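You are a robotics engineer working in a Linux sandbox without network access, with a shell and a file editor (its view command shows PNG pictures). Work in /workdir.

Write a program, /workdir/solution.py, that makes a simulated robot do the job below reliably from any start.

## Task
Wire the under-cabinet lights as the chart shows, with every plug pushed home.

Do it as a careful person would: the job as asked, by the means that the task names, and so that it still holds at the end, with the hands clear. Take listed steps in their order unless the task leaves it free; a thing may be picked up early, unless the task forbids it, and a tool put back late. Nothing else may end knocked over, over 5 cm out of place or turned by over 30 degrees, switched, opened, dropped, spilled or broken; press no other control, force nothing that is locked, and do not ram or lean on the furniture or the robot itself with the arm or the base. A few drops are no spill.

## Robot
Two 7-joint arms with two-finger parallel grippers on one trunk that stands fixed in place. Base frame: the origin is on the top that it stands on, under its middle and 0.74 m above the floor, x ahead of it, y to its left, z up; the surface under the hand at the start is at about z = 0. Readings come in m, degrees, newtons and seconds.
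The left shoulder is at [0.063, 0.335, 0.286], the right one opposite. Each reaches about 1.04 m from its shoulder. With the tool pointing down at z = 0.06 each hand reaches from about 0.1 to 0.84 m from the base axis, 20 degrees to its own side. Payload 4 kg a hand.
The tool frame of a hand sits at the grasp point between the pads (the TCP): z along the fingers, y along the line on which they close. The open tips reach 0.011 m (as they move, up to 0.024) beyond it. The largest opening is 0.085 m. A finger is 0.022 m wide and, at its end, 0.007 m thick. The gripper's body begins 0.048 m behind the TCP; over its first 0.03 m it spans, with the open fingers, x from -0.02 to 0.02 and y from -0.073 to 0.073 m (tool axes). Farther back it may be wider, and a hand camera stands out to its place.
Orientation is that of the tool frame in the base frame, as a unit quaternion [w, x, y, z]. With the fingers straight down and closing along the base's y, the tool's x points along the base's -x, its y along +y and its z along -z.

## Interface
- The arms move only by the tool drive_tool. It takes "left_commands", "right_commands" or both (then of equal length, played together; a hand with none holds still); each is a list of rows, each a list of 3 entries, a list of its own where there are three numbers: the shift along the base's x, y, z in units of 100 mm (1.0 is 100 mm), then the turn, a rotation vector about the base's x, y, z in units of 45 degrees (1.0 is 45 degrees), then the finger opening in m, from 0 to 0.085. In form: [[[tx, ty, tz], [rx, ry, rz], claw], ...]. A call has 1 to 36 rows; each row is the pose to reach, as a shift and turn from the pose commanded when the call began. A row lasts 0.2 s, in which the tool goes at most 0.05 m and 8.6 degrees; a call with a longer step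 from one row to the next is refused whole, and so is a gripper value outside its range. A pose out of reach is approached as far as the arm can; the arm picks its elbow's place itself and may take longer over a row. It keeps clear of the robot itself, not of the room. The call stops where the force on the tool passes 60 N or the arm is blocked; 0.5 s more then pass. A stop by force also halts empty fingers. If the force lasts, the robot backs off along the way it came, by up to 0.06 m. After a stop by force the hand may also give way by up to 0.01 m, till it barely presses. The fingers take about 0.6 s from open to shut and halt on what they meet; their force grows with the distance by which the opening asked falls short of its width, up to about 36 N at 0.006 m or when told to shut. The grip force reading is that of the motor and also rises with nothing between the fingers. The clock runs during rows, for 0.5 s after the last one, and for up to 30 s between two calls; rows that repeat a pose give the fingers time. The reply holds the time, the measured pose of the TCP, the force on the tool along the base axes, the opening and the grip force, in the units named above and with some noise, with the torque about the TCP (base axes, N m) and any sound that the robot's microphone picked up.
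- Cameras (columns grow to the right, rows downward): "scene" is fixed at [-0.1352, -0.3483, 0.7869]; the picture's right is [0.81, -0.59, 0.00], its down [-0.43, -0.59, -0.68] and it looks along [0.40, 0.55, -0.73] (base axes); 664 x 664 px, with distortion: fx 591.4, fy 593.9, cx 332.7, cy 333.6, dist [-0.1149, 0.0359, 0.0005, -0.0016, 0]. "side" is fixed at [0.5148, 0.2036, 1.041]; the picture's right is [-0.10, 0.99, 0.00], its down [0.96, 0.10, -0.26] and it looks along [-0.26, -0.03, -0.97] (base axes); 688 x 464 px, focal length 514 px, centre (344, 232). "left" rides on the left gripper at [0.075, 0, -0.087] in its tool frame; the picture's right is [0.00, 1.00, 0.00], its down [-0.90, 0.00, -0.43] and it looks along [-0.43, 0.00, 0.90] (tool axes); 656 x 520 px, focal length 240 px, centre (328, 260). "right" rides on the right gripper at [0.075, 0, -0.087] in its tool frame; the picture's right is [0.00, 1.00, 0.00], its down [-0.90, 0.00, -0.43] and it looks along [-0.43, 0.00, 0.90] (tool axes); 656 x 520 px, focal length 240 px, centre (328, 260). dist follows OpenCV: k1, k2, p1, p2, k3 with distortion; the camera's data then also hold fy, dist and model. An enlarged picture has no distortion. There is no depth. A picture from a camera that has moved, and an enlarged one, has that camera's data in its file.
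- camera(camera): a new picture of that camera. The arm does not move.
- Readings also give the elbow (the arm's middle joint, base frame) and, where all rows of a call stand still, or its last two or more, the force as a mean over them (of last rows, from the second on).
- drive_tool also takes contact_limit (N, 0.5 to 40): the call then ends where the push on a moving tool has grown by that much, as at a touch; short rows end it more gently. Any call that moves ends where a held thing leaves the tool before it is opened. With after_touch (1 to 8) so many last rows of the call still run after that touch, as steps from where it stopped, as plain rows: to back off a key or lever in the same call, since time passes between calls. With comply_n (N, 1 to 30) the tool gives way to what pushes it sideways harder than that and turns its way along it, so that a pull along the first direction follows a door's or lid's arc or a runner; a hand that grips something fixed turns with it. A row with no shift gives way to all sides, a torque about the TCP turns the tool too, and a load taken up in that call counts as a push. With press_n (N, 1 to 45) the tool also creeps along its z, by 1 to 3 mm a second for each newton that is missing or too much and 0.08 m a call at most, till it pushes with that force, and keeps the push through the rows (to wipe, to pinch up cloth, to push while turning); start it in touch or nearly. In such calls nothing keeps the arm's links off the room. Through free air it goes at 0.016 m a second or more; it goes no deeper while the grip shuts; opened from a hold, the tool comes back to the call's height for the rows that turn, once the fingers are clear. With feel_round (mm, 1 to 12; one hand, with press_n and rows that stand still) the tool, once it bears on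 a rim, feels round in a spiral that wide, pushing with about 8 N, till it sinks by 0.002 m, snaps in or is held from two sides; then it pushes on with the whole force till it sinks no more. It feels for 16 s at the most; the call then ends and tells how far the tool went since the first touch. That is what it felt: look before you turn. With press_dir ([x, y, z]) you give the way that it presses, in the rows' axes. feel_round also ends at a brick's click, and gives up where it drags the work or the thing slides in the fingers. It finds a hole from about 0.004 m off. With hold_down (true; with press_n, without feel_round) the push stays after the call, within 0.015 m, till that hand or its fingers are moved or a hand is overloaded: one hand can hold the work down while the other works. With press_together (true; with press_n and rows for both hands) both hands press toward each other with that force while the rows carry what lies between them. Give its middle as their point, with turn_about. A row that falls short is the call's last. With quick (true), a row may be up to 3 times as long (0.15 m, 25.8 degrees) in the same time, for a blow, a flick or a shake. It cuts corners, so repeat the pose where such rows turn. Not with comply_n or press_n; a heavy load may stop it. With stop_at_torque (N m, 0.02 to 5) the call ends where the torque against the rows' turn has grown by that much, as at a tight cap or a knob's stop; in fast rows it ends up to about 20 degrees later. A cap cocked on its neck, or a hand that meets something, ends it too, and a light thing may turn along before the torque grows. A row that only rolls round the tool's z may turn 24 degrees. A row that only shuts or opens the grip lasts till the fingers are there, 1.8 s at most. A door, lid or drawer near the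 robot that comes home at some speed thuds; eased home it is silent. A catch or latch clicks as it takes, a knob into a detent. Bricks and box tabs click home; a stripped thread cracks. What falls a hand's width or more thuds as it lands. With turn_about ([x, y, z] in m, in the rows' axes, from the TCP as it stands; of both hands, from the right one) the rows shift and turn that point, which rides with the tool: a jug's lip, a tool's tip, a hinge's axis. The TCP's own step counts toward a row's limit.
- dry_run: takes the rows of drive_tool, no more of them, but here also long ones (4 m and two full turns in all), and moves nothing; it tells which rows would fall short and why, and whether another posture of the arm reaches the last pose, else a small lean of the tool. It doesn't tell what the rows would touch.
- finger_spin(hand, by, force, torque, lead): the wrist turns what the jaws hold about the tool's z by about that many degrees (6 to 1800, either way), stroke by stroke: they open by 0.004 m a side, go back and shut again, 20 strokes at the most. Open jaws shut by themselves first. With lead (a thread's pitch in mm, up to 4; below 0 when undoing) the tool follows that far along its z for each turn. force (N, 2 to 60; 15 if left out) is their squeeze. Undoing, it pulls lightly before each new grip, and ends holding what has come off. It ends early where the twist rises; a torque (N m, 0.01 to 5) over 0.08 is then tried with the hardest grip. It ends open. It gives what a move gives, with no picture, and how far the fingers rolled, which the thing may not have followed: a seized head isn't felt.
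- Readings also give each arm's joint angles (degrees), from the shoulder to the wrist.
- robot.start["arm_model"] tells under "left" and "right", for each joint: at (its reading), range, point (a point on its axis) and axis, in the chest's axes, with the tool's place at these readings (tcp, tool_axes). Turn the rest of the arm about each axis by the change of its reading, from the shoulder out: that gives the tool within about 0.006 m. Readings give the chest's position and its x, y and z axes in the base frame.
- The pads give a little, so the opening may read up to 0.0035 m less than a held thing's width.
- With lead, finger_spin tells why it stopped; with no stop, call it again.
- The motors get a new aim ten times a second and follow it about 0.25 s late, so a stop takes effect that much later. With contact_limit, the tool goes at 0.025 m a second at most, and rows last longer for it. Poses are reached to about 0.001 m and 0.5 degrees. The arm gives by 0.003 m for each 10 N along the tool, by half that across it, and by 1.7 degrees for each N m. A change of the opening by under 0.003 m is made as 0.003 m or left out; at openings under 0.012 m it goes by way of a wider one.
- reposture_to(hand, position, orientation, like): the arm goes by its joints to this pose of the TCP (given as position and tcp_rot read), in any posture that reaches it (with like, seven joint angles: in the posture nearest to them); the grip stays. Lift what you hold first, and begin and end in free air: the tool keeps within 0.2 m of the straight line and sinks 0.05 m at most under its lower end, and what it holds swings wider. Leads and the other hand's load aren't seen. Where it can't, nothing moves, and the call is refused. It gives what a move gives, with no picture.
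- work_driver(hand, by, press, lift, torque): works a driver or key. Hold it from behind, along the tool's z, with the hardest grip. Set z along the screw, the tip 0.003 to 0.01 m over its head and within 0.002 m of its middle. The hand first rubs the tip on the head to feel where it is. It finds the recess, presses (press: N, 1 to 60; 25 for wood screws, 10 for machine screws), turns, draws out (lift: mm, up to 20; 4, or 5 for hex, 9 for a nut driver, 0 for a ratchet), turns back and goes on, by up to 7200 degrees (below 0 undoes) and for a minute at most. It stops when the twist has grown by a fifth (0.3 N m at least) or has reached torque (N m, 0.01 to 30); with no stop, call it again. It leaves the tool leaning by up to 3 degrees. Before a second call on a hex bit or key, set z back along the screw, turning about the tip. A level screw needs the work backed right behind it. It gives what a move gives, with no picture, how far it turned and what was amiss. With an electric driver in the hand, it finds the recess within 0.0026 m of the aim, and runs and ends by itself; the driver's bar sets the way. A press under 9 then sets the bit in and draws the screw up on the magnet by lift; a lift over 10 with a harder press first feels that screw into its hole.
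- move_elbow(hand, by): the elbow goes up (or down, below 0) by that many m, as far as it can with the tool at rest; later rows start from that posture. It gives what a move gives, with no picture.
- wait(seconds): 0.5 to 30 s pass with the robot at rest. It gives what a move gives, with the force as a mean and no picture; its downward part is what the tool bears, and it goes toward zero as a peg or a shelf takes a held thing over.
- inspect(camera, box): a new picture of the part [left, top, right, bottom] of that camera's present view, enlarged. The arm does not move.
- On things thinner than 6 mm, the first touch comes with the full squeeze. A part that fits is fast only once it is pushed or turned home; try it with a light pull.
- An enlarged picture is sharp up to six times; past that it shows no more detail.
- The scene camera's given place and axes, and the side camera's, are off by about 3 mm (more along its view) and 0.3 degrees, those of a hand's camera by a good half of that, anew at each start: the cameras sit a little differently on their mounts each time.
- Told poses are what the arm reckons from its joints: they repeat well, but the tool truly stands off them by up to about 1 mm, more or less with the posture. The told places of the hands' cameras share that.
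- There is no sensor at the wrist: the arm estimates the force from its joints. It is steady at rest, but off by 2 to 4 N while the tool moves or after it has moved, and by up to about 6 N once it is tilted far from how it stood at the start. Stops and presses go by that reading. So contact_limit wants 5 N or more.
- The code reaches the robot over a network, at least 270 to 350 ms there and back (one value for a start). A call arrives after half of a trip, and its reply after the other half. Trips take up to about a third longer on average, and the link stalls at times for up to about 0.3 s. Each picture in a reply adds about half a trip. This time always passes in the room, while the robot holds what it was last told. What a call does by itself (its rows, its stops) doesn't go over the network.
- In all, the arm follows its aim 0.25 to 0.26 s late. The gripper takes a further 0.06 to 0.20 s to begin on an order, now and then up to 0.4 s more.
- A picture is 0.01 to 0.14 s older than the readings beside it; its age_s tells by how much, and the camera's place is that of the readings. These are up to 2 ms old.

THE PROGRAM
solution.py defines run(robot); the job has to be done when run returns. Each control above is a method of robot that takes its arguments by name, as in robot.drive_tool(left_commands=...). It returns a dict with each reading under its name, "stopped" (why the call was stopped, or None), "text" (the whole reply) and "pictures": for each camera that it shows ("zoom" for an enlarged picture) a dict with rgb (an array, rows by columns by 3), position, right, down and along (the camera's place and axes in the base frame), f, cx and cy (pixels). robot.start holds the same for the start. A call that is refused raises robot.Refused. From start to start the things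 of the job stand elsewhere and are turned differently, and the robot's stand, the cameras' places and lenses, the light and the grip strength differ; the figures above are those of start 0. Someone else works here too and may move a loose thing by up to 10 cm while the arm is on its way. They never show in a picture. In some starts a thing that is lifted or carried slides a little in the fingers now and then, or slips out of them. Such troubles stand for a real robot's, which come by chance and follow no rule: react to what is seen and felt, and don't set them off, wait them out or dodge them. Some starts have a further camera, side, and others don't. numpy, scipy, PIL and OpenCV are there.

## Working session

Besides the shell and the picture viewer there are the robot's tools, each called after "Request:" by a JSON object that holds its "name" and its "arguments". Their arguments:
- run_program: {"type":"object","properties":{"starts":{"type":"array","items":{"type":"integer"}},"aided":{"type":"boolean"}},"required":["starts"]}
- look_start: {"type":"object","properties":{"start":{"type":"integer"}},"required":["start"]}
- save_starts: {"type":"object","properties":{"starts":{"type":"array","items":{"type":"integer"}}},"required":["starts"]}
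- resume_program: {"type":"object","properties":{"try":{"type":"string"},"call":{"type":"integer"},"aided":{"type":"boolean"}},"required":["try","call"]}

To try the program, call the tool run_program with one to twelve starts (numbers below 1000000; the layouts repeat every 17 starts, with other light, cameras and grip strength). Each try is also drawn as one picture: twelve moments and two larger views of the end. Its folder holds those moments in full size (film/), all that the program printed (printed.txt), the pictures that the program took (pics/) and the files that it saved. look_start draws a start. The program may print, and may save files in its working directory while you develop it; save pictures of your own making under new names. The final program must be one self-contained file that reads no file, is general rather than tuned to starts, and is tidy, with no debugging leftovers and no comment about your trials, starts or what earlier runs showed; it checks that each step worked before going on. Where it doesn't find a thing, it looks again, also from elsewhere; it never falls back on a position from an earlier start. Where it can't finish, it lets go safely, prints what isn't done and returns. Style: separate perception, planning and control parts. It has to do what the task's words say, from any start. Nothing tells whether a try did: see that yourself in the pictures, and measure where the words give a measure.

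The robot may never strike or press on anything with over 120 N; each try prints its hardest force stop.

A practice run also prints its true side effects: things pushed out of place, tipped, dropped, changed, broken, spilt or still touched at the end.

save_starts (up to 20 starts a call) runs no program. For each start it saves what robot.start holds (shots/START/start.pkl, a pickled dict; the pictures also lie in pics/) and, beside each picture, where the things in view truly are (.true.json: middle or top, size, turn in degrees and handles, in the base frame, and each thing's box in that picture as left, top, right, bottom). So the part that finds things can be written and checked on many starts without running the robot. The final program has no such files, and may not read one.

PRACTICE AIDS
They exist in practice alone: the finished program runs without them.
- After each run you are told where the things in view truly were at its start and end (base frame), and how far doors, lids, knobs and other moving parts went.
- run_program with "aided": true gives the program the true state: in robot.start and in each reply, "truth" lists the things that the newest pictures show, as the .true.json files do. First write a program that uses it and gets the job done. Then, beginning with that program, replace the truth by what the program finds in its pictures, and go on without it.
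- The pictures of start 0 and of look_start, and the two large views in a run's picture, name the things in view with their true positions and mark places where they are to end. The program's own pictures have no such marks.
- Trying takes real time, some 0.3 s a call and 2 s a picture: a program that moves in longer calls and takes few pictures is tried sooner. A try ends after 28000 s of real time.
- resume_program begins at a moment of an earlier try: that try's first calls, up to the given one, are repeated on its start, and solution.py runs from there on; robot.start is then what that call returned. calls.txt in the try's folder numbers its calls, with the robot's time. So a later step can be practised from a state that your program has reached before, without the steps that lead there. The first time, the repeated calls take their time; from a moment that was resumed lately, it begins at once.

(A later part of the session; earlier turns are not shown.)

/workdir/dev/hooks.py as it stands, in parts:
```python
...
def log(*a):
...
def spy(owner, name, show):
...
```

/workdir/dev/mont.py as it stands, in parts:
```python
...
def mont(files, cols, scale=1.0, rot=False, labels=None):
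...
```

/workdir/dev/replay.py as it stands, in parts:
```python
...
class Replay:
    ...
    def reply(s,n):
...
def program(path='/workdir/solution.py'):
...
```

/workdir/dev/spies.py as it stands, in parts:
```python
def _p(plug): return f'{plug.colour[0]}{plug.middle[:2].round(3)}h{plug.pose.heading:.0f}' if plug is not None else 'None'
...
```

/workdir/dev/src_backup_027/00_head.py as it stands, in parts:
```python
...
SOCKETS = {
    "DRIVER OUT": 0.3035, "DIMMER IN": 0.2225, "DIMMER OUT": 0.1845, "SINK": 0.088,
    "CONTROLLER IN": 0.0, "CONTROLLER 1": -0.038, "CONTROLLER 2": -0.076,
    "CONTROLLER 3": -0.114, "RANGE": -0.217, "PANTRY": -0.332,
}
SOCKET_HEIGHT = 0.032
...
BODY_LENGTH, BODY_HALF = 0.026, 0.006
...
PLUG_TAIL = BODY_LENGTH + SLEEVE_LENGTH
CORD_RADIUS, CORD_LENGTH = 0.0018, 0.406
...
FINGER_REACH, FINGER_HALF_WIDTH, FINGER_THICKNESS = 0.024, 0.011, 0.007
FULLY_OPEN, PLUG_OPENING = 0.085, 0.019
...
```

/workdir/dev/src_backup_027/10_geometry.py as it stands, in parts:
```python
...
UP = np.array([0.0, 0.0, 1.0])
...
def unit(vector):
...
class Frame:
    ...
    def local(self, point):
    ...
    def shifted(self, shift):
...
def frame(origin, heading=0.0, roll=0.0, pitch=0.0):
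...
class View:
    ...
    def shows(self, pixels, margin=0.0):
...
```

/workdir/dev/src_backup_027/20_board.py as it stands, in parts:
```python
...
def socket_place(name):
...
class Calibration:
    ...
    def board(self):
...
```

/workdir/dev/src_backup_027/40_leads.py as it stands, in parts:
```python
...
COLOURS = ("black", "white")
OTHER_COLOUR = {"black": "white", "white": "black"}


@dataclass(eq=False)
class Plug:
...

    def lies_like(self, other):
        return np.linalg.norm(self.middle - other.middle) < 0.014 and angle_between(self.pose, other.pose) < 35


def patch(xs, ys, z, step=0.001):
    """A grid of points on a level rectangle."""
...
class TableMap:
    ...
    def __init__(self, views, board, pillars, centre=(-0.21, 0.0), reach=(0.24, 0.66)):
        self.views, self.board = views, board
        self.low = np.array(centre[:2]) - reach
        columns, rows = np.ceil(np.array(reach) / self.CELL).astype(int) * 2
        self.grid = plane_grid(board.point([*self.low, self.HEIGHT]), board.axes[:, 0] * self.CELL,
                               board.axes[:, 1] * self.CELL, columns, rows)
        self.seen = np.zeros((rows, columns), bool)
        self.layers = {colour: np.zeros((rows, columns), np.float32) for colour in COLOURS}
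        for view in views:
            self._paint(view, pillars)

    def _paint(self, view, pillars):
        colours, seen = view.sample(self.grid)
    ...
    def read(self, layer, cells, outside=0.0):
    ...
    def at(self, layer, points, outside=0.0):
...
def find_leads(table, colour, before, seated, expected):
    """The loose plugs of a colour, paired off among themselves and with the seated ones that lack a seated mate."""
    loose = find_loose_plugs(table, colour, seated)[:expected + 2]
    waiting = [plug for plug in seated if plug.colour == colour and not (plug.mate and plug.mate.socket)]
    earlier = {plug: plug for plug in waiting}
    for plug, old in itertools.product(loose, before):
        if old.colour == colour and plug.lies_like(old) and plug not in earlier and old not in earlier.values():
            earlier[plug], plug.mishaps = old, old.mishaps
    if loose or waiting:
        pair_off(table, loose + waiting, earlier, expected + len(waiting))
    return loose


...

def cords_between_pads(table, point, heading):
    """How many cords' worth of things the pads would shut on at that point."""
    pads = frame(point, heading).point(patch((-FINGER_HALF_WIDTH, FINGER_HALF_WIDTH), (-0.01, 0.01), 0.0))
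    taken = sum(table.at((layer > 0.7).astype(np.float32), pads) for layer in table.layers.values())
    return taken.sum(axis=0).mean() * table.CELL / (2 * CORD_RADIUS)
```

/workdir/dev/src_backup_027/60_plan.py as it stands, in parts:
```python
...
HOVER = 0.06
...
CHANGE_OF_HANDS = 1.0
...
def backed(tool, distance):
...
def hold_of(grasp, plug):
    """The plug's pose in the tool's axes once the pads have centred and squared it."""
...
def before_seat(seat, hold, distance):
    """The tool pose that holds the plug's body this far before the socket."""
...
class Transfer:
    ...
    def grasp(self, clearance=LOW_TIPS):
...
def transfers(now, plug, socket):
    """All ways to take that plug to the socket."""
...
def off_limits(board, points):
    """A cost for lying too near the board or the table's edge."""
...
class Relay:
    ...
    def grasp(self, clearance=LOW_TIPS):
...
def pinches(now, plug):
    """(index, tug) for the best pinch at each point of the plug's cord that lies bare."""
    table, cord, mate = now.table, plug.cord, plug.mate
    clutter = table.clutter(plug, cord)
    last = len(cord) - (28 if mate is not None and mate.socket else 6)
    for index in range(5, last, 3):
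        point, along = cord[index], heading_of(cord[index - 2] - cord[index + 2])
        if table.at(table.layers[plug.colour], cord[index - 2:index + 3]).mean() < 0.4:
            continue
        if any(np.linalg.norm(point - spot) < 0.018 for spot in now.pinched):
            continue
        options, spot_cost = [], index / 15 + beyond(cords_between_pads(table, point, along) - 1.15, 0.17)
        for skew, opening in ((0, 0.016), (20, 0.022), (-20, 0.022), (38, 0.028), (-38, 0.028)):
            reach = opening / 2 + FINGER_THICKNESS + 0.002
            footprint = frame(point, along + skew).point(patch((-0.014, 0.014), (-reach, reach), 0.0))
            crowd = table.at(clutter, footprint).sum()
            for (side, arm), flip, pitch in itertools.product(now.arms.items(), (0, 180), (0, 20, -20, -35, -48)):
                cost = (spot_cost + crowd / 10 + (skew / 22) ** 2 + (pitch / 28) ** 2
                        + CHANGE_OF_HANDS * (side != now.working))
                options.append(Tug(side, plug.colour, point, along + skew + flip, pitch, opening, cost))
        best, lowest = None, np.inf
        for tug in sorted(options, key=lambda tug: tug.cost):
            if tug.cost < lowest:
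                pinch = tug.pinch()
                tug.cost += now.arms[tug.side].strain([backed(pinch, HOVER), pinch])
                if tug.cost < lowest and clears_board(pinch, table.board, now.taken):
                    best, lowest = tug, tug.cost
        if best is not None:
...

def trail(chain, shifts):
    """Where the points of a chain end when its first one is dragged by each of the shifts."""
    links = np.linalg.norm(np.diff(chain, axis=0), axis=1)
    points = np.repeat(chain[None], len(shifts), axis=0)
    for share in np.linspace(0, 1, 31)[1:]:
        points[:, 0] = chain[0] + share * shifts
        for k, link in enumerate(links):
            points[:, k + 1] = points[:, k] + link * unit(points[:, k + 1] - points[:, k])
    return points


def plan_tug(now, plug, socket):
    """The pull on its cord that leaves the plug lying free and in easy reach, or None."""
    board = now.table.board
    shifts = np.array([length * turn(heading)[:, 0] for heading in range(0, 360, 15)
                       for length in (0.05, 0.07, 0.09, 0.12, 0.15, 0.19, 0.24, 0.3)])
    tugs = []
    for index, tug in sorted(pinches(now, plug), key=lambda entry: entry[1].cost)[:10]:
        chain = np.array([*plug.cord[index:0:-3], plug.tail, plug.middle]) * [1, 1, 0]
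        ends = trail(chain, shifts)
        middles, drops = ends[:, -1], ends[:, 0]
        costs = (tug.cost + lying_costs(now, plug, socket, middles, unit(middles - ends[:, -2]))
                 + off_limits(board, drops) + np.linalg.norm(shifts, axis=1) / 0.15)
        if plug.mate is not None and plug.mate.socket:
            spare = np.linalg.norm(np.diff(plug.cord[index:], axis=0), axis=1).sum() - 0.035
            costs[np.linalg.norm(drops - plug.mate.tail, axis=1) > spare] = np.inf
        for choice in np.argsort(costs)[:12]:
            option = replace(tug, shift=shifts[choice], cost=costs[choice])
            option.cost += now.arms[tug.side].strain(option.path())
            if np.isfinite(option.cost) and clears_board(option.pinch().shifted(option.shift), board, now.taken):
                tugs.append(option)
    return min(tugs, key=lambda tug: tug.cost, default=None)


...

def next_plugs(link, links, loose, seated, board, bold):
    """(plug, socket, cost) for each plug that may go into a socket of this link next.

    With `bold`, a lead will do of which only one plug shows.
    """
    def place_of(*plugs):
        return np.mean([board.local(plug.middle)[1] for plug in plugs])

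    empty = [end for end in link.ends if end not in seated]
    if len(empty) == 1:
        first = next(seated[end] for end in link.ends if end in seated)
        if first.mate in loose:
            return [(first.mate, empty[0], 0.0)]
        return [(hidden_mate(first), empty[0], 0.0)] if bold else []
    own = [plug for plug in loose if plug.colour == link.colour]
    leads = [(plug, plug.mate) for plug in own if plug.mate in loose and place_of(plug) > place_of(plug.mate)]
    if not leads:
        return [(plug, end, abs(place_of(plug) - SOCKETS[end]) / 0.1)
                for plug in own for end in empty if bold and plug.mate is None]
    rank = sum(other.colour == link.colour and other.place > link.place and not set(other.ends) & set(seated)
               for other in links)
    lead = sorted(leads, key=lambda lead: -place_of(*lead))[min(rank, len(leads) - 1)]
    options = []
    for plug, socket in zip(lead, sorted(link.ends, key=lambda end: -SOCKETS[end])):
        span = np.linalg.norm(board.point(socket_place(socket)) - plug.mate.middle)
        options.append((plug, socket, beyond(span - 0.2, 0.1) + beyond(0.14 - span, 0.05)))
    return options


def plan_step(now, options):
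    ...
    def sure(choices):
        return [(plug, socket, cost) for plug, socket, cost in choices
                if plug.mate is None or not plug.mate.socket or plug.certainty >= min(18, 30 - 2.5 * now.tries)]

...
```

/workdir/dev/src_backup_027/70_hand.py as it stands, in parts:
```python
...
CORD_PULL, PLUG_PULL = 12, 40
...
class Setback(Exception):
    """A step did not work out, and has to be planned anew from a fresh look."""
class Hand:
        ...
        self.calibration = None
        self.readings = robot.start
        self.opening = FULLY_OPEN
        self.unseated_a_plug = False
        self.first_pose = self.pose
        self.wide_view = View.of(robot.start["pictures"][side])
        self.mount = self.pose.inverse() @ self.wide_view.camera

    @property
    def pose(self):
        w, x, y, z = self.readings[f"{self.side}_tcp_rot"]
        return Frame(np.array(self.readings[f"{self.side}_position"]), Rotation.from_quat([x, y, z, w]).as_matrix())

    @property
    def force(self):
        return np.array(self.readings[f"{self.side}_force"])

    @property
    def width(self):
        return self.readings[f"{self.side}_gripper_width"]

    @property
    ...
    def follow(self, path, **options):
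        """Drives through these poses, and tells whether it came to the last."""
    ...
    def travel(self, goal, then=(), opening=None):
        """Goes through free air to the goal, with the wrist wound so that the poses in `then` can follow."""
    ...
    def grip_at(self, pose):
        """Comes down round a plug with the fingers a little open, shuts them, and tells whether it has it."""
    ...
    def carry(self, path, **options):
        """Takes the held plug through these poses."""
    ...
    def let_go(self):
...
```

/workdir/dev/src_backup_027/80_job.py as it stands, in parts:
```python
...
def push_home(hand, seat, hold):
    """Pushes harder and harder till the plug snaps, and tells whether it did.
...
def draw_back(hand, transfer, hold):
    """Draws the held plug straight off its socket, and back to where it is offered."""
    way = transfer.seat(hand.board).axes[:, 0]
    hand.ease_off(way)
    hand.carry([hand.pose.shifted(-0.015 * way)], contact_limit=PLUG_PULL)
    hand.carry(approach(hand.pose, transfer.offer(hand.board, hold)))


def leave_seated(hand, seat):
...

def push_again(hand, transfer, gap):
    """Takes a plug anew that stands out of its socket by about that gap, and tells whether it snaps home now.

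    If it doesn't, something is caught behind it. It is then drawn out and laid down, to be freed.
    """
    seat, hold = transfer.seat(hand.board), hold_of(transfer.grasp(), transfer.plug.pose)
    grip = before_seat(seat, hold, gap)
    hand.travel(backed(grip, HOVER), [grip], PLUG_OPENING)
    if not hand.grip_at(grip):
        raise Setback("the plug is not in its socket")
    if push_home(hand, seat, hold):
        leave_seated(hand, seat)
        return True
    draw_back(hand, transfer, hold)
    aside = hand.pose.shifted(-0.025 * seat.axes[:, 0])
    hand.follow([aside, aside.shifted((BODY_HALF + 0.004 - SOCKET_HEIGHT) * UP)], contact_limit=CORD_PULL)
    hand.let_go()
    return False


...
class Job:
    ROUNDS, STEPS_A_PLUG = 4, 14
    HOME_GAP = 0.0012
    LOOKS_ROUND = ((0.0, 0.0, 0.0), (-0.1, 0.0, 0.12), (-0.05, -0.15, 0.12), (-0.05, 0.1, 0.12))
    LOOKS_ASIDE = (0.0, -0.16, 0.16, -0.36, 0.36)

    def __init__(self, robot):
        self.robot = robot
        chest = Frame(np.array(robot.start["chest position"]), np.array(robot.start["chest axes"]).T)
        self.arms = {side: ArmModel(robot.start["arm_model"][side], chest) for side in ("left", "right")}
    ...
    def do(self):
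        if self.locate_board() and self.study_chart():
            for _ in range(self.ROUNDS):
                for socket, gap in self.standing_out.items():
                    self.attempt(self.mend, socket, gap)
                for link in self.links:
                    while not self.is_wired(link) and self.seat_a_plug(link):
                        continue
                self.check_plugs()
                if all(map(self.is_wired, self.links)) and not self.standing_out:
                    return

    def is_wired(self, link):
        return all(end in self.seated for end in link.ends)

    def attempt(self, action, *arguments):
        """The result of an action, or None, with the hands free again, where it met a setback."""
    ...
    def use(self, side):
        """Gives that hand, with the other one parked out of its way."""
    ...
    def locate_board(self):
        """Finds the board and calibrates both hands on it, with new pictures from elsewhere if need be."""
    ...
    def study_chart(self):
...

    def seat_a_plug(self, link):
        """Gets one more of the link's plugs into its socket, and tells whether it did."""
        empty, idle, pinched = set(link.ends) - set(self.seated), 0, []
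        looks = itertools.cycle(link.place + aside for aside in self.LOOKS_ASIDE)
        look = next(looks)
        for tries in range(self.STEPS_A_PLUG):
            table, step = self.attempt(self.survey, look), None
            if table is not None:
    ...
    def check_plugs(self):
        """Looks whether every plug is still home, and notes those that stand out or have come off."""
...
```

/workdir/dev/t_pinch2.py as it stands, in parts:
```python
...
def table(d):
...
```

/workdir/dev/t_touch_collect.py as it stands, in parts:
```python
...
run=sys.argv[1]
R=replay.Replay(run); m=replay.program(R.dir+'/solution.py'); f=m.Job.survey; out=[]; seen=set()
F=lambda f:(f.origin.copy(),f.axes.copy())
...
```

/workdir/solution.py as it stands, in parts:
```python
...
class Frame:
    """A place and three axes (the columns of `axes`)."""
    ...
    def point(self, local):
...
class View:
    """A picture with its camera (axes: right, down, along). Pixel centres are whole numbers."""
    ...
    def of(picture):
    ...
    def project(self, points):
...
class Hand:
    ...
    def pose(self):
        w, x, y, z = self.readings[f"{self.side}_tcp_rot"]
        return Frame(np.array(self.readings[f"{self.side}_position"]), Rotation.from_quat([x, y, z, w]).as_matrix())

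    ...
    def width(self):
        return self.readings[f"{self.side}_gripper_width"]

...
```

View /workdir/dev/m0.png

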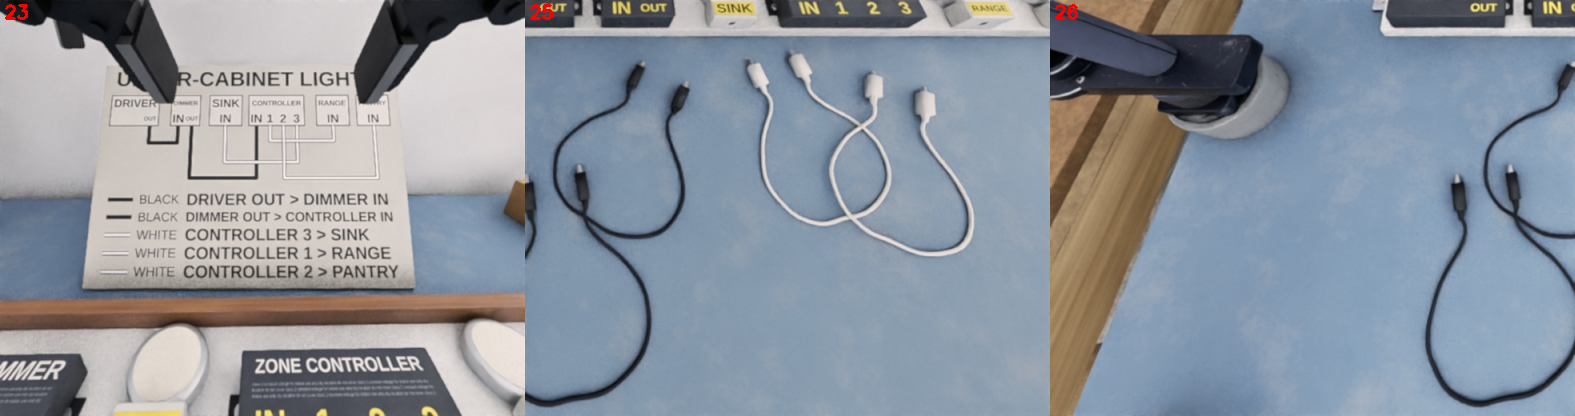

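```bash
cd /workdir/runs && for d in 027_* 020_*; do grep -B4 "pull raised.*did not get the cord" $d/log.txt | grep -E "contact_limit': 6|raised" | sed 's/stopped in row \([0-9]*\) ([a-z]* hand): /r\1 /g' | cut -c1-330 | sed "s/^/$d /"; done | grep -v raised; echo; echo OK ones; grep -h "contact_limit': 6" 027_*/log.txt | sed 's/stopped in row \([0-9]*\) ([a-z]* hand): /r\1 /g' | cut -c1-260 | head -14
```

```text
027_start6125    #131 t284.9 r 1 {'contact_limit': 6} [ 0.2689 -0.0234  0.0275] [-28.8   0.1  -0. ] F [0.9, 2.2, 3.3] w 0.0159 j7 58.2 ["r1 the force on the tool changed by as much as was asked; the commanded pose now lies on the row's line, as far along as the tool got"]
027_start6127    #94 t223.0 l 1 {'contact_limit': 6} [0.241 0.244 0.029] [-164.    -0.    19.9] F [0.7, 0.8, 5.7] w 0.0156 j7 -20.1 ["r1 the force on the tool changed by as much as was asked; the commanded pose now lies on the row's line, as far along as the tool got"]
027_start6129    #178 t395.5 l 1 {'contact_limit': 6} [ 0.4028 -0.0097  0.0281] [-145.2   -0.1    0.1] F [-0.9, 0.5, 2.9] w 0.016 j7 -71.6 ["r1 the force on the tool changed by as much as was asked; the commanded pose now lies on the row's line, as far along as the tool got"]
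027_start6129    #215 t473.8 l 1 {'contact_limit': 6} [ 0.6035 -0.0742  0.0302] [130.9   0.   -0. ] F [0.1, 0.7, 1.4] w 0.016 j7 8.8 ["r1 the force on the tool changed by as much as was asked; the commanded pose now lies on the row's line, as far along as the tool got"]
027_start6131    #130 t281.6 l 1 {'contact_limit': 6} [ 0.5742 -0.0439  0.0279] [37.9  0.1  0.1] F [-0.3, 2.6, 2.4] w 0.0163 j7 89.4 ["r1 the force on the tool changed by as much as was asked; the commanded pose now lies on the row's line, as far along as the tool got"]
027_start6133    #110 t261.0 l 1 {'contact_limit': 6} [0.2827 0.2474 0.0264] [-173.8    0.2   19.8] F [0.6, -0.4, 0.2] w 0.016 j7 -8.8 ["r1 the force on the tool changed by as much as was asked; the commanded pose now lies on the row's line, as far along as the tool got"]
027_start6134    #131 t292.9 l 1 {'contact_limit': 6} [0.2731 0.1179 0.0294] [158.5   0.2  20.1] F [1.0, -1.3, 2.9] w 0.0163 j7 -19.9 ["r1 the force on the tool changed by as much as was asked; the commanded pose now lies on the row's line, as far along as the tool got"]

OK ones
   #166 t357.3 l 1 {'contact_limit': 6} [ 0.2187 -0.1566  0.0275] [ -9.7   0.  -20. ] F [0.4, 0.5, -0.3] w 0.0157 j7 123.4 ["r1 the force on the tool changed by as much as was asked; the commanded pose now lies on the row's line, as far along as the tool got"]
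   #131 t284.9 r 1 {'contact_limit': 6} [ 0.2689 -0.0234  0.0275] [-28.8   0.1  -0. ] F [0.9, 2.2, 3.3] w 0.0159 j7 58.2 ["r1 the force on the tool changed by as much as was asked; the commanded pose now lies on the row's line, as far along as the tool got"]
   #143 t304.6 r 1 {'contact_limit': 6} [ 0.2804 -0.0441  0.0243] [-15.6   0.   -0. ] F [-1.1, -1.2, 1.5] w 0.0156 j7 70.0 ["r1 the force on the tool changed by as much as was asked; the commanded pose now lies on the row's line, as far along as the tool got"]
   #53 t111.9 r 1 {'contact_limit': 6} [0.2192 0.157  0.0258] [-20.8   0.  -20.2] F [-0.9, 0.1, 1.3] w 0.0164 j7 80.0 ["r1 the force on the tool changed by as much as was asked; the commanded pose now lies on the row's line, as far along as the tool got"]
   #66 t144.0 r 1 {'contact_limit': 6} [0.3502 0.2897 0.0235] [-27.    0.1  -0.1] F [-1.2, 0.3, 1.7] w 0.0164 j7 76.1 ["r1 the force on the tool changed by as much as was asked; the commanded pose now lies on the row's line, as far along as the tool got"]
   #156 t346.1 l 1 {'contact_limit': 6} [ 0.2461 -0.1424  0.0241] [5.2 0.1 0.1] F [-1.5, -0.1, 1.1] w 0.016 j7 90.2 ["r1 the force on the tool changed by as much as was asked; the commanded pose now lies on the row's line, as far along as the tool got"]
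   #169 t373.6 l 1 {'contact_limit': 6} [ 0.2427 -0.1018  0.0245] [-14.4  -0.1   0.4] F [-0.3, -0.1, 0.8] w 0.0157 j7 104.1 ["r1 the force on the tool changed by as much as was asked; the commanded pose now lies on the row's line, as far along as the tool got"
   #94 t223.0 l 1 {'contact_limit': 6} [0.241 0.244 0.029] [-164.    -0.    19.9] F [0.7, 0.8, 5.7] w 0.0156 j7 -20.1 ["r1 the force on the tool changed by as much as was asked; the commanded pose now lies on the row's line, as far along as the tool got"]
   #108 t254.1 l 1 {'contact_limit': 6} [0.2684 0.2393 0.0295] [-165.2   -0.2   19.9] F [0.7, 1.0, 2.6] w 0.0156 j7 -18.7 ["r1 the force on the tool changed by as much as was asked; the commanded pose now lies on the row's line, as far along as the tool got"]
   #127 t271.1 l 1 {'contact_limit': 6} [ 0.6377 -0.0522  0.0235] [102.1  -0.2   0.3] F [-1.0, 0.7, 2.2] w 0.016 j7 37.7 
   #140 t303.0 l 1 {'contact_limit': 6} [ 0.4528 -0.1579  0.0235] [78.   0.   0.2] F [-1.9, 0.9, 5.2] w 0.016 j7 37.3 
   #165 t361.1 l 1 {'contact_limit': 6} [ 0.5861 -0.0981  0.0236] [3.6 0.1 0.2] F [-2.8, -0.8, 5.5] w 0.0157 j7 123.0 
   #178 t395.5 l 1 {'contact_limit': 6} [ 0.4028 -0.0097  0.0281] [-145.2   -0.1    0.1] F [-0.9, 0.5, 2.9] w 0.016 j7 -71.6 ["r1 the force on the tool changed by as much as was asked; the commanded pose now lies on the row's line, as far along as the tool got
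   #196 t429.1 l 1 {'contact_limit': 6} [ 0.4052 -0.1043  0.0238] [32.4  0.1 -0.3] F [-1.7, -0.6, -0.2] w 0.0157 j7 75.3 ["r1 the force on the tool changed by as much as was asked; the commanded pose now lies on the row's line, as far along as the tool got"]
```

```bash
cd /workdir/dev && cat > t_pinch3.py <<'EOF'
import sys,re,cv2,numpy as np,replay
from mont import mont
ims=[];labs=[]
for run,n in [('027_start6125',131),('027_start6127',94),('027_start6129',178),('027_start6129',215),('027_start6131',130),('027_start6133',110),('027_start6134',131),('027_start6129',108)]:
    R=replay.Replay(run); m=replay.program(R.dir+'/solution.py')
    k=max(j for j in R.pic_of if j<n); r=R.reply(k); v=m.View.of(list(r['pictures'].values())[0])
    side=R.calls[k][1]['camera']; rr=R.calls[n][2]; q=rr[side+'_tcp_rot']
    pose=m.Frame(np.array(rr[side+'_position']),m.Rotation.from_quat([*q[1:],q[0]]).as_matrix()); w=rr[side+'_gripper_width']
    im=v.rgb[...,::-1].copy()
    for s in(1,-1):
        P=pose.point([[-0.011,s*w/2,0.0235],[0.011,s*w/2,0.0235],[0.011,s*(w/2+0.007),0.0235],[-0.011,s*(w/2+0.007),0.0235]]); P[:,2]=0.002
        cv2.polylines(im,[np.int32(v.project(P))],True,(0,0,255),2)
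    ims.append(im); labs.append(f'{run[-4:]} {n}')
cv2.imwrite('m0.png',mont(ims,4,0.6,labels=labs))
EOF
python3 t_pinch3.py
```

```text
(no output)
```

View /workdir/dev/m0.png

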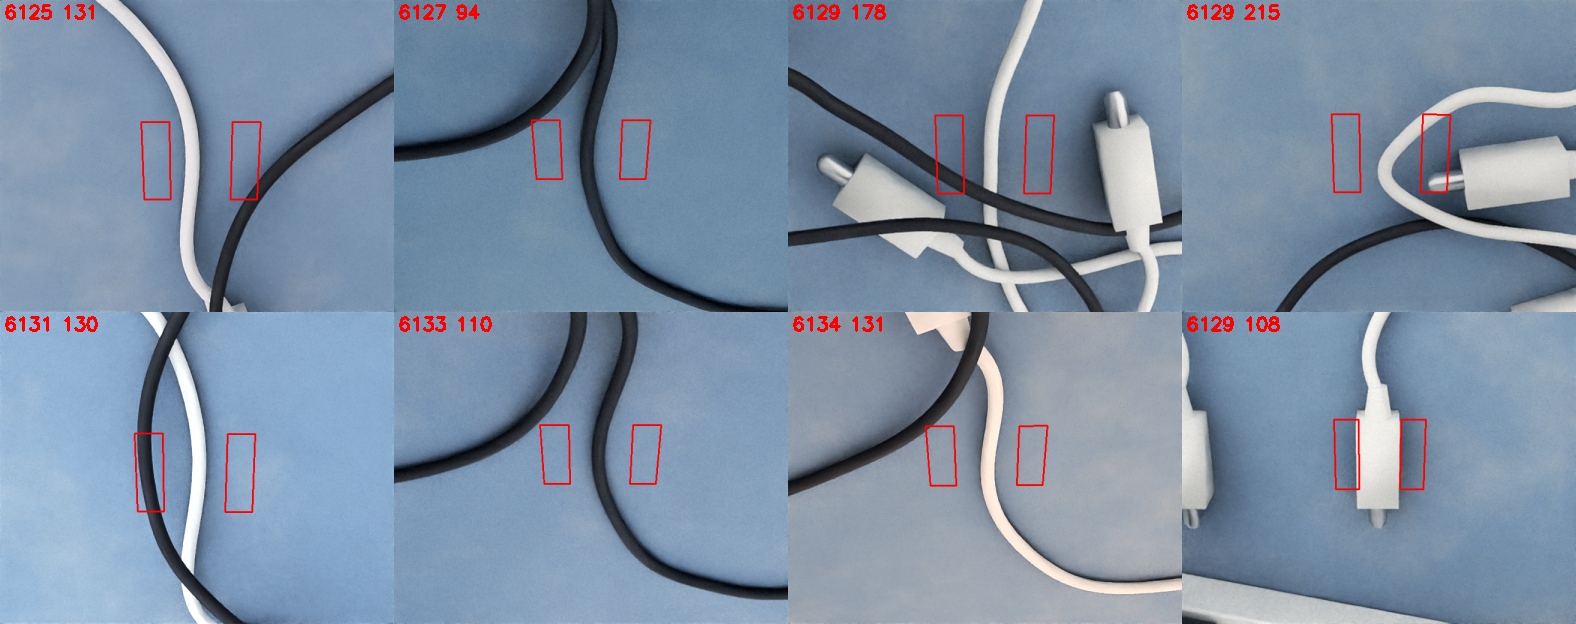

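```bash
cd /workdir/dev && ./sum.sh 027_start6129 200 | head -60; grep -E "plan_transfer.*->|inspect.*box': \[0, 0" ../runs/027_start6129/log.txt | cut -c1-130
```

```text
== 027_start6129
is_touched [0.0s] NOTE b[0.378 0.023]h62
is_touched [0.0s] NOTE w[0.577 0.038]h102
is_touched [0.0s] NOTE w[0.577 0.036]h102
plan_tug [0.3s] w[0.577 0.036]h102 left at [ 0.6395 -0.0517  0.0018] h102 pitch 0 open 0.016 shift [-0.2078 -0.12    0.    ] cost 4.0
plan_tug [0.4s] w[ 0.432 -0.041]h79 left at [ 0.4535 -0.1585  0.0018] h78 pitch 0 open 0.016 shift [0.1645 0.095  0.    ] cost 4.3
plan_tug [0.4s] w[ 0.511 -0.032]h139 left at [ 0.6197 -0.0869  0.0018] h49 pitch 0 open 0.016 shift [-0.2318 -0.0621  0.    ] cost 7.5
pull raised Setback('the fingers would catch another cord as well')
plan_tug [0.4s] w[ 0.511 -0.031]h138 left at [ 0.5557 -0.056   0.0018] h-197 pitch 0 open 0.022 shift [-0.0311 -0.1159  0.    ] cost 10.9
pull raised Setback('the fingers would catch another cord as well')
plan_tug [0.4s] w[ 0.511 -0.031]h138 left at [ 0.5858 -0.0968  0.0018] h4 pitch 0 open 0.016 shift [-0.24  0.    0.  ] cost 27.1
plan_tug [0.1s] w[0.375 0.004]h90 left at [ 0.4006 -0.0075  0.0018] h-145 pitch 0 open 0.016 shift [0.15 0.   0.  ] cost 15.0
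pull raised Setback('the fingers did not get the cord')
plan_tug [0.0s] none
plan_step [0.0s] NOTE no step; 1 options
plan_step [0.0s] NOTE no step; 0 options
plan_tug [0.3s] w[0.375 0.005]h91 left at [ 0.4054 -0.1052  0.0018] h32 pitch 0 open 0.016 shift [ 0.1835 -0.0492  0.    ] cost 6.5
plan_tug [0.4s] w[ 0.5   -0.089]h173 left at [ 0.5421 -0.0922  0.0018] h-164 pitch 0 open 0.016 shift [-0.2318 -0.0621  0.    ] cost 16.9
pull raised Setback('the fingers would catch another cord as well')
plan_tug [0.4s] w[ 0.5   -0.088]h173 left at [ 0.6057 -0.0717  0.0018] h131 pitch 0 open 0.016 shift [-0.2318  0.0621  0.    ] cost 30.3
pull raised Setback('the fingers did not get the cord')
plan_tug [0.4s] w[ 0.499 -0.087]h174 left at [ 0.603  -0.1048  0.0018] h48 pitch 0 open 0.016 shift [-0.3  0.   0. ] cost 36.1
   #233 t519.1 l 9  [ 0.4289 -0.0519  0.3005] [89.  -0.  -0.5] F [0.3, -0.4, -0.3] w 0.0851 j7 38.2 ['heard: thud']
fit_held_plug [0.2s] match 1.00 0.94 moved [-2.4189  0.1189  4.1341] [-0.1 -0.2 -4. ]  NOTE slid
plan_tug [0.3s] w[ 0.585 -0.068]h16 left at [ 0.5322 -0.1021  0.0018] h60 pitch 0 open 0.016 shift [-0.0636 -0.0636  0.    ] cost 2.5
plan_relay [0.1s] NOTE none
plan_relay [0.1s] NOTE none
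plan_tug [0.4s] w[0.92  0.005]h97 right at [ 0.9128 -0.0554  0.0018] h212 pitch -35 open 0.022 shift [-0.2078 -0.12    0.    ] cost 17.6
plan_tug [0.4s] w[0.975 0.013]h95 right at [ 0.9343 -0.1538  0.0018] h171 pitch -35 open 0.016 shift [-0.3  0.   0. ] cost 62.7
   #351 t801.9 r 8 {'press_n': 32, 'comply_n': 3} [0.9004 0.0549 0.0485] [ 89.3 -39.2  26.5] F [-0.8, -0.5, -1.7] w 0.0121 j7 -76.1 ['r8 the arm was blocked; the commanded pose is now the measured one
snaps: 24 24 24 14 24 14 24 14 24 24  min certainty: 1 1 1 
   #25 pic9 inspect {'camera': 'right', 'box': [0, 0, 370, 293]}
plan_transfer [0.2s] left b[ 0.259 -0.109]h100 -> DRIVER OUT pitch 0 roll 0 seat 0 cost 1.0 sure 111
   #45 pic13 inspect {'camera': 'left', 'box': [0, 0, 370, 293]}
plan_transfer [0.1s] left b[ 0.337 -0.08 ]h53 -> DIMMER IN pitch 0 roll 0 seat 0 cost 0.0 sure 116
   #65 pic17 inspect {'camera': 'left', 'box': [0, 0, 370, 293]}
plan_transfer [0.1s] left b[ 0.428 -0.003]h62 -> CONTROLLER IN pitch 0 roll 0 seat 0 cost 0.0 sure 147
   #84 pic21 inspect {'camera': 'left', 'box': [0, 0, 370, 293]}
plan_transfer [0.1s] left b[0.389 0.027]h129 -> DIMMER OUT pitch 0 roll 0 seat 0 cost 0.0 sure 118
   #102 pic25 inspect {'camera': 'left', 'box': [0, 0, 370, 293]}
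plan_transfer [0.1s] left w[0.524 0.025]h103 -> SINK pitch 0 roll 0 seat 0 cost 0.0 sure 148
   #121 pic29 inspect {'camera': 'left', 'box': [0, 0, 370, 293]}
   #134 pic32 inspect {'camera': 'left', 'box': [0, 0, 370, 293]}
   #147 pic35 inspect {'camera': 'left', 'box': [0, 0, 370, 293]}
   #153 pic38 inspect {'camera': 'left', 'box': [0, 0, 370, 293]}
   #159 pic41 inspect {'camera': 'left', 'box': [0, 0, 370, 293]}
   #172 pic44 inspect {'camera': 'left', 'box': [0, 0, 370, 293]}
   #184 pic47 inspect {'camera': 'left', 'box': [0, 0, 370, 293]}
   #187 pic49 inspect {'camera': 'left', 'box': [0, 0, 370, 293]}
   #190 pic51 inspect {'camera': 'left', 'box': [0, 0, 370, 293]}
   #203 pic54 inspect {'camera': 'left', 'box': [0, 0, 370, 293]}
   #209 pic57 inspect {'camera': 'left', 'box': [0, 0, 370, 293]}
   #221 pic60 inspect {'camera': 'left', 'box': [0, 0, 370, 293]}
   #234 pic63 inspect {'camera': 'left', 'box': [0, 0, 370, 293]}
plan_transfer [0.1s] left w[ 0.433 -0.086]h163 -> CONTROLLER 3 pitch 0 roll 0 seat -10 cost 0.2 sure 1
   #252 pic67 inspect {'camera': 'left', 'box': [0, 0, 370, 293]}
plan_transfer [0.1s] left w[0.539 0.025]h37 -> CONTROLLER 1 pitch 0 roll 0 seat 0 cost 0.0 sure 25
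   #271 pic71 inspect {'camera': 'left', 'box': [0, 0, 370, 293]}
   #284 pic74 inspect {'camera': 'left', 'box': [0, 0, 370, 293]}
plan_transfer [0.1s] left w[ 0.531 -0.131]h10 -> RANGE pitch -8 roll 0 seat -20 cost 1.0 sure 118
   #302 pic78 inspect {'camera': 'left', 'box': [0, 0, 370, 293]}
   #318 pic81 inspect {'camera': 'right', 'box': [0, 0, 370, 293]}
plan_transfer [0.0s] right w[ 0.751 -0.125]h63 -> CONTROLLER 2 pitch 8 roll 0 seat 0 cost 0.4 sure 115
   #337 pic85 inspect {'camera': 'right', 'box': [0, 0, 370, 293]}
plan_transfer [0.0s] right w[ 0.874 -0.075]h17 -> PANTRY pitch 30 roll 0 seat -39 cost 8.7 sure 150
```

```bash
cd /workdir && cat dev/sabotage.py && python3 - <<'EOF'
import re
def sub(path, old, new):
    s=open(path).read(); assert s.count(old)==1,(path,old,s.count(old)); open(path,'w').write(s.replace(old,new))

# --- fingertips
sub('src/40_leads.py','''def cords_between_pads(table, point, heading):
    """How many cords' worth of things the pads would shut on at that point."""
    pads = frame(point, heading).point(patch((-FINGER_HALF_WIDTH, FINGER_HALF_WIDTH), (-0.01, 0.01), 0.0))
    taken = sum(table.at((layer > 0.7).astype(np.float32), pads) for layer in table.layers.values())
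    return taken.sum(axis=0).mean() * table.CELL / (2 * CORD_RADIUS)
''','''def cords_between_pads(table, point, heading):
    """How many cords' worth of things the pads would shut on at that point."""
    pads = frame(point, heading).point(patch((-FINGER_HALF_WIDTH, FINGER_HALF_WIDTH), (-0.01, 0.01), 0.0))
    return table.at(table.things, pads).sum(axis=0).mean() * table.CELL / (2 * CORD_RADIUS)


def under_fingertips(table, point, heading, opening):
    """On how many cells of cords and plugs the open fingers would come down round that point."""
    half = FINGER_HALF_WIDTH + 0.003
    tip = patch((-half, half), (opening / 2, opening / 2 + FINGER_THICKNESS + 0.003), 0.0)
    return table.at(table.things, frame(point, heading).point([tip, tip * [1, -1, 1]])).sum()
''')
sub('src/40_leads.py','''        for view in views:
            self._paint(view, pillars)
''','''        for view in views:
            self._paint(view, pillars)
        self.things = np.float32(np.maximum(*self.layers.values()) > 0.7)
''')
sub('src/60_plan.py','''    clutter = table.clutter(plug, cord)
    last =''','''    last =''')
sub('src/60_plan.py','''        for skew, opening in ((0, 0.016), (20, 0.022), (-20, 0.022), (38, 0.028), (-38, 0.028)):
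            reach = opening / 2 + FINGER_THICKNESS + 0.002
            footprint = frame(point, along + skew).point(patch((-0.014, 0.014), (-reach, reach), 0.0))
            crowd = table.at(clutter, footprint).sum()
''','''        for skew, opening in ((0, 0.014), (20, 0.022), (-20, 0.022), (38, 0.03), (-38, 0.03)):
            crowd = np.sqrt(under_fingertips(table, point, along + skew, opening))
''')
sub('src/60_plan.py','''                cost = (spot_cost + crowd / 10 + (skew / 22) ** 2 + (pitch / 28) ** 2
                        + CHANGE_OF_HANDS * (side != now.working))
''','''                cost = (spot_cost + 1.5 * crowd + (skew / 22) ** 2 + (pitch / 28) ** 2
                        + CHANGE_OF_HANDS * (side != now.working))
''')

# --- crossings on the plug's track
sub('src/60_plan.py','''def trail(chain, shifts):
    """Where the points of a chain end when its first one is dragged by each of the shifts."""
    links = np.linalg.norm(np.diff(chain, axis=0), axis=1)
    points = np.repeat(chain[None], len(shifts), axis=0)
    for share in np.linspace(0, 1, 31)[1:]:
        points[:, 0] = chain[0] + share * shifts
        for k, link in enumerate(links):
            points[:, k + 1] = points[:, k] + link * unit(points[:, k + 1] - points[:, k])
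    return points
''','''def trail(chain, shifts):
    """Where a chain's points end when its first is dragged by each of the shifts, and the tracks of its last."""
    links = np.linalg.norm(np.diff(chain, axis=0), axis=1)
    points, tracks = np.repeat(chain[None], len(shifts), axis=0), []
    for share in np.linspace(0, 1, 31):
        points[:, 0] = chain[0] + share * shifts
        for k, link in enumerate(links):
            points[:, k + 1] = points[:, k] + link * unit(points[:, k + 1] - points[:, k])
        tracks.append(points[:, -1].copy())
    return points, np.stack(tracks, axis=1)


def cords_crossed(table, plug, tracks):
    """About how many other cords the plug would have to get past on each of these tracks."""
    clutter = table.at(cv2.GaussianBlur(table.clutter(plug, plug.cord), (0, 0), 6), tracks[:, 1:])
    return np.sum(clutter * np.linalg.norm(np.diff(tracks, axis=1), axis=-1), axis=1) / (2 * CORD_RADIUS)
''')
sub('src/60_plan.py','''        ends = trail(chain, shifts)
''','''        ends, tracks = trail(chain, shifts)
''')
sub('src/60_plan.py','''                 + off_limits(board, drops) + np.linalg.norm(shifts, axis=1) / 0.15)
''','''                 + off_limits(board, drops) + np.linalg.norm(shifts, axis=1) / 0.15
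                 + 1.5 * cords_crossed(now.table, plug, tracks))
''')

# --- order of the links
sub('src/60_plan.py','''def next_plugs(link, links, loose, seated, board, bold):
    """(plug, socket, cost) for each plug that may go into a socket of this link next.

    With `bold`, a lead will do of which only one plug shows.
    """
    def place_of(*plugs):
        return np.mean([board.local(plug.middle)[1] for plug in plugs])

    empty''','''def place_of(board, *plugs):
    return np.mean([board.local(plug.middle)[1] for plug in plugs])


def lead_for(link, links, loose, seated, board):
    """The left and right plug of the loose lead that is meant for this link, or () if none shows whole."""
    leads = [(plug, plug.mate) for plug in loose if plug.colour == link.colour and plug.mate in loose
             and place_of(board, plug) > place_of(board, plug.mate)]
    rank = sum(other.colour == link.colour and other.place > link.place and not set(other.ends) & set(seated)
               for other in links)
    return sorted(leads, key=lambda lead: -place_of(board, *lead))[:rank + 1][-1] if leads else ()


def wired_loop(link):
    """Points of the loop in which a link's cord will lie (board axes): a bow from the one plug to the other."""
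    right, left = sorted(SOCKETS[end] for end in link.ends)
    runs = np.linspace(0, np.pi, 80)
    angles = runs - np.linspace(-1, 1.5, 100)[:, None] * np.sin(2 * runs) - 0.38 * np.sin(4 * runs)
    steps = np.stack([-np.cos(angles), np.sin(angles), np.zeros_like(angles)], axis=-1)
    loops = np.cumsum(steps, axis=1) * (CORD_LENGTH - 0.011) / len(runs) + [-PLUG_TAIL, right, BODY_HALF]
    return loops[np.argmin(np.abs(loops[:, -1, 1] - left))]


def plan_order(links, loose, board):
    """The links in the order that lays their cords over the fewest plugs that are still to be taken."""
    def harm(first, later):
        loop = board.point(wired_loop(first))
        gaps = [np.linalg.norm(loop - plug.middle, axis=1).min() for plug in lead_for(later, links, loose, {}, board)]
        return np.exp(-(np.array(gaps) / 0.022) ** 2).sum() + 0.02 * (links.index(first) > links.index(later))

    harms = {pair: harm(*pair) for pair in itertools.permutations(links, 2)}
    return min(itertools.permutations(links), key=lambda order: sum(map(harms.get, itertools.combinations(order, 2))))


def next_plugs(link, links, loose, seated, board, bold):
    """(plug, socket, cost) for each plug that may go into a socket of this link next.

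    With `bold`, a lead will do of which only one plug shows.
    """
    empty''')
sub('src/60_plan.py','''    own = [plug for plug in loose if plug.colour == link.colour]
    leads = [(plug, plug.mate) for plug in own if plug.mate in loose and place_of(plug) > place_of(plug.mate)]
    if not leads:
        return [(plug, end, abs(place_of(plug) - SOCKETS[end]) / 0.1)
                for plug in own for end in empty if bold and plug.mate is None]
    rank = sum(other.colour == link.colour and other.place > link.place and not set(other.ends) & set(seated)
               for other in links)
    lead = sorted(leads, key=lambda lead: -place_of(*lead))[min(rank, len(leads) - 1)]
''','''    lead = lead_for(link, links, loose, seated, board)
    if not lead:
        return [(plug, end, abs(place_of(board, plug) - SOCKETS[end]) / 0.1)
                for plug in loose for end in empty if bold and plug.colour == link.colour and plug.mate is None]
''')
sub('src/80_job.py','''        if self.locate_board() and self.study_chart():
            for _ in range(self.ROUNDS):''','''        if self.locate_board() and self.study_chart():
            self.attempt(self.survey, 0.0)
            self.links = plan_order(self.links, self.loose, self.board)
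            for _ in range(self.ROUNDS):''')
EOF
cat >> dev/spies.py <<'EOF'
spy(None, 'plan_order', lambda out, links, loose, board: f'NOTE {[links.index(l) for l in out]} of {len(loose)} plugs')
EOF
dev/build.sh hooks.py spies.py
```

```text
_check = Job.check_plugs; _done = []
def _sabotage(job):
    if not _done:
        _done.append(1)
        for socket, out in (("DIMMER IN", 0.0055), ("RANGE", 0.0055), ("CONTROLLER 2", 0.03)):
            if socket not in job.seated: continue
            t = job.transfers[socket]; hand = job.use(t.side)
            seat, hold = t.seat(hand.board), hold_of(t.grasp(), t.plug.pose); grip = before_seat(seat, hold, 0.0)
            hand.travel(backed(grip, HOVER), [grip], PLUG_OPENING); log('SABOTAGE', socket, hand.grip_at(grip))
            for k in range(1, 16):
                hand.follow([before_seat(seat, hold, 0.0015 * k)] * 2)
                if seat.local((hand.pose @ hold).origin)[0] < -0.0045 and np.dot(hand.force, seat.axes[:, 0]) < 4: break
            hand.move(before_seat(seat, hold, out), 0.003); hand.let_go()
    return _check(job)
Job.check_plugs = _sabotage
2216 solution.py
```

```bash
cd /workdir && python3 - <<'EOF'
def sub(path, old, new):
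    s=open(path).read(); assert s.count(old)==1,(path,old,s.count(old)); open(path,'w').write(s.replace(old,new))
sub('src/40_leads.py','''OTHER_COLOUR = {"black": "white", "white": "black"}
''','''OTHER_COLOUR = {"black": "white", "white": "black"}
SURE = 18  # the certainty from which two plugs count as the ends of one lead
''')
sub('src/40_leads.py','''    def lies_like(self, other):''','''    @property
    def is_settled(self):
        """Whether it is beyond doubt that this plug's mate sits in a socket."""
        return self.mate is not None and self.mate.socket is not None and self.certainty >= SURE

    def lies_like(self, other):''')
sub('src/40_leads.py','''    """The loose plugs of a colour, paired off among themselves and with the seated ones that lack a seated mate."""''',
'''    """The loose plugs of a colour, paired off among themselves and with the seated ones that aren't settled."""''')
sub('src/40_leads.py','''plug.colour == colour and not (plug.mate and plug.mate.socket)]''','''plug.colour == colour and not plug.is_settled]''')
sub('src/60_plan.py','''plug.certainty >= min(18, 30 - 2.5 * now.tries)]''','''plug.certainty >= min(SURE, 30 - 2.5 * now.tries)]''')
sub('src/70_hand.py','''def push_again(hand, transfer, gap):
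    """Takes a plug anew that stands out of its socket by about that gap, and tells whether it snaps home now.

    If it doesn't, something is caught behind it. It is then drawn out and laid down, to be freed.
    """
    seat, hold = transfer.seat(hand.board), hold_of(transfer.grasp(), transfer.plug.pose)
    grip = before_seat(seat, hold, gap)
    hand.travel(backed(grip, HOVER), [grip], PLUG_OPENING)
    if not hand.grip_at(grip):
        raise Setback("the plug is not in its socket")
    if push_home(hand, seat, hold):
        leave_seated(hand, seat)
        return True
    draw_back(hand, transfer, hold)
    aside = hand.pose.shifted(-0.025 * seat.axes[:, 0])
    hand.follow([aside, aside.shifted((BODY_HALF + 0.004 - SOCKET_HEIGHT) * UP)], contact_limit=CORD_PULL)
    hand.let_go()
    return False
''','''def take_anew(hand, transfer, gap):
    """Grips a plug that stands out of its socket by about that gap, and gives its pose in the tool's axes."""
    hold = hold_of(transfer.grasp(), transfer.plug.pose)
    grip = before_seat(transfer.seat(hand.board), hold, gap)
    hand.travel(backed(grip, HOVER), [grip], PLUG_OPENING)
    if not hand.grip_at(grip):
        raise Setback("the plug is not in its socket")
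    return hold


def unplug(hand, transfer, hold=None):
    """Draws a plug out of its socket, gripping it first unless it is held, and lays it down before the board."""
    draw_back(hand, transfer, hold or take_anew(hand, transfer, 0.0))
    aside = hand.pose.shifted(-0.025 * hand.board.axes[:, 0])
    hand.follow([aside, aside.shifted((BODY_HALF + 0.004 - SOCKET_HEIGHT) * UP)], contact_limit=CORD_PULL)
    hand.let_go()


def push_again(hand, transfer, gap):
    """Pushes on a plug that stands out of its socket by about that gap, and tells whether it snaps home now.

    If it doesn't, something is caught behind it. It is then drawn out and laid down, to be freed.
    """
    seat, hold = transfer.seat(hand.board), take_anew(hand, transfer, gap)
    snapped = push_home(hand, seat, hold)
    if snapped:
        leave_seated(hand, seat)
    else:
        unplug(hand, transfer, hold)
    return snapped
''')
sub('src/70_hand.py','''    hand.carry([hand.pose.shifted(-0.015 * way)], contact_limit=PLUG_PULL)''','''    hand.carry([hand.pose.shifted(-0.03 * way)], contact_limit=PLUG_PULL)''')
sub('src/80_job.py','''                for link in self.links:
                    while not self.is_wired(link) and self.seat_a_plug(link):
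                        continue
''','''                for link in self.links:
                    self.wire(link)
''')
sub('src/80_job.py','''    ROUNDS, STEPS_A_PLUG = 4, 14''','''    ROUNDS, SEATINGS_A_LINK, STEPS_A_PLUG = 4, 4, 14''')
sub('src/80_job.py','''    def is_wired(self, link):
        return all(end in self.seated for end in link.ends)
''','''    def plugs_of(self, link):
        """The plugs in the link's sockets, in the order in which they went in."""
        return [plug for socket, plug in self.seated.items() if socket in link.ends]

    def is_wired(self, link):
        plugs = self.plugs_of(link)
        return len(plugs) == 2 and plugs[0].mate is plugs[1]
''')
sub('src/80_job.py','''    def seat_a_plug(self, link):''','''    def wire(self, link):
        for _ in range(self.SEATINGS_A_LINK):
            if len(self.plugs_of(link)) < 2 and not self.seat_a_plug(link):
                return
            if len(self.plugs_of(link)) == 2 and self.check_lead(link):
                return

    def check_lead(self, link):
        """Tells whether one cord joins the link's plugs, tracing it anew in doubt. If not, the later plug comes out."""
        first, second = self.plugs_of(link)
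        for aside in self.LOOKS_ASIDE[:3]:
            if first.certainty < SURE:
                self.attempt(self.survey, link.place + aside)
        if self.is_wired(link):
            second.mate, first.doubts, second.doubts = first, {}, {}
            return True
        self.attempt(self.take_out, second.socket)
        self.check_plugs()
        return False

    def take_out(self, socket):
        unplug(self.use(self.transfers[socket].side), self.transfers[socket])

    def seat_a_plug(self, link):''')
EOF
cat > dev/miswire.py <<'EOF'
_next = next_plugs; _fooled = []
def next_plugs(link, links, loose, seated, board, bold):
    options = _next(link, links, loose, seated, board, bold)
    ends = [e for e in link.ends if e in seated]
    if link.colour == 'white' and len(ends) == 1 and options and (not _fooled or _fooled == [link]):
        first, socket = seated[ends[0]], options[0][1]
        others = [p for p in loose if p.colour == 'white' and p is not first.mate]
        wrong = min(others, key=lambda p: np.linalg.norm(p.middle - board.point(socket_place(socket))))
        first.mate, wrong.mate = wrong, first; first.doubts = {wrong: 0, None: 17}; wrong.doubts = {first: 0, None: 19}
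        _fooled[:] = [link]; log('NOTE fooled', _p(wrong)); return [(wrong, socket, 0.0)]
    return options
_check_lead = Job.check_lead
def _cl(job, link):
    if _fooled == [link]: _fooled.append(0)
    return _check_lead(job, link)
Job.check_lead = _cl
EOF
cat >> dev/spies.py <<'EOF'
spy(Job, 'take_out', lambda out, j, s: f'NOTE {s}')
spy(Job, 'check_lead', lambda out, j, l: f'{l} {out}' + ('' if out else ' NOTE'))
EOF
dev/build.sh hooks.py miswire.py spies.py
```

```text
2240 solution.pyTraceback (most recent call last):
  File "<stdin>", line 17, in <module>
  File "<stdin>", line 2, in sub
AssertionError: ('src/70_hand.py', 'def push_again(hand, transfer, gap):\n    """Takes a plug anew that stands out of its socket by about that gap, and tells whether it snaps home now.\n\n    If it doesn\'t, something is caught behind it. It is then drawn out and laid down, to be freed.\n    """\n    seat, hold = transfer.seat(hand.board), hold_of(transfer.grasp(), transfer.plug.pose)\n    grip = before_seat(seat, hold, gap)\n    hand.travel(backed(grip, HOVER), [grip], PLUG_OPENING)\n    if not hand.grip_at(grip):\n        raise Setback("the plug is not in its socket")\n    if push_home(hand, seat, hold):\n        leave_seated(hand, seat)\n        return True\n    draw_back(hand, transfer, hold)\n    aside = hand.pose.shifted(-0.025 * seat.axes[:, 0])\n    hand.follow([aside, aside.shifted((BODY_HALF + 0.004 - SOCKET_HEIGHT) * UP)], contact_limit=CORD_PULL)\n    hand.let_go()\n    return False\n', 0)
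```

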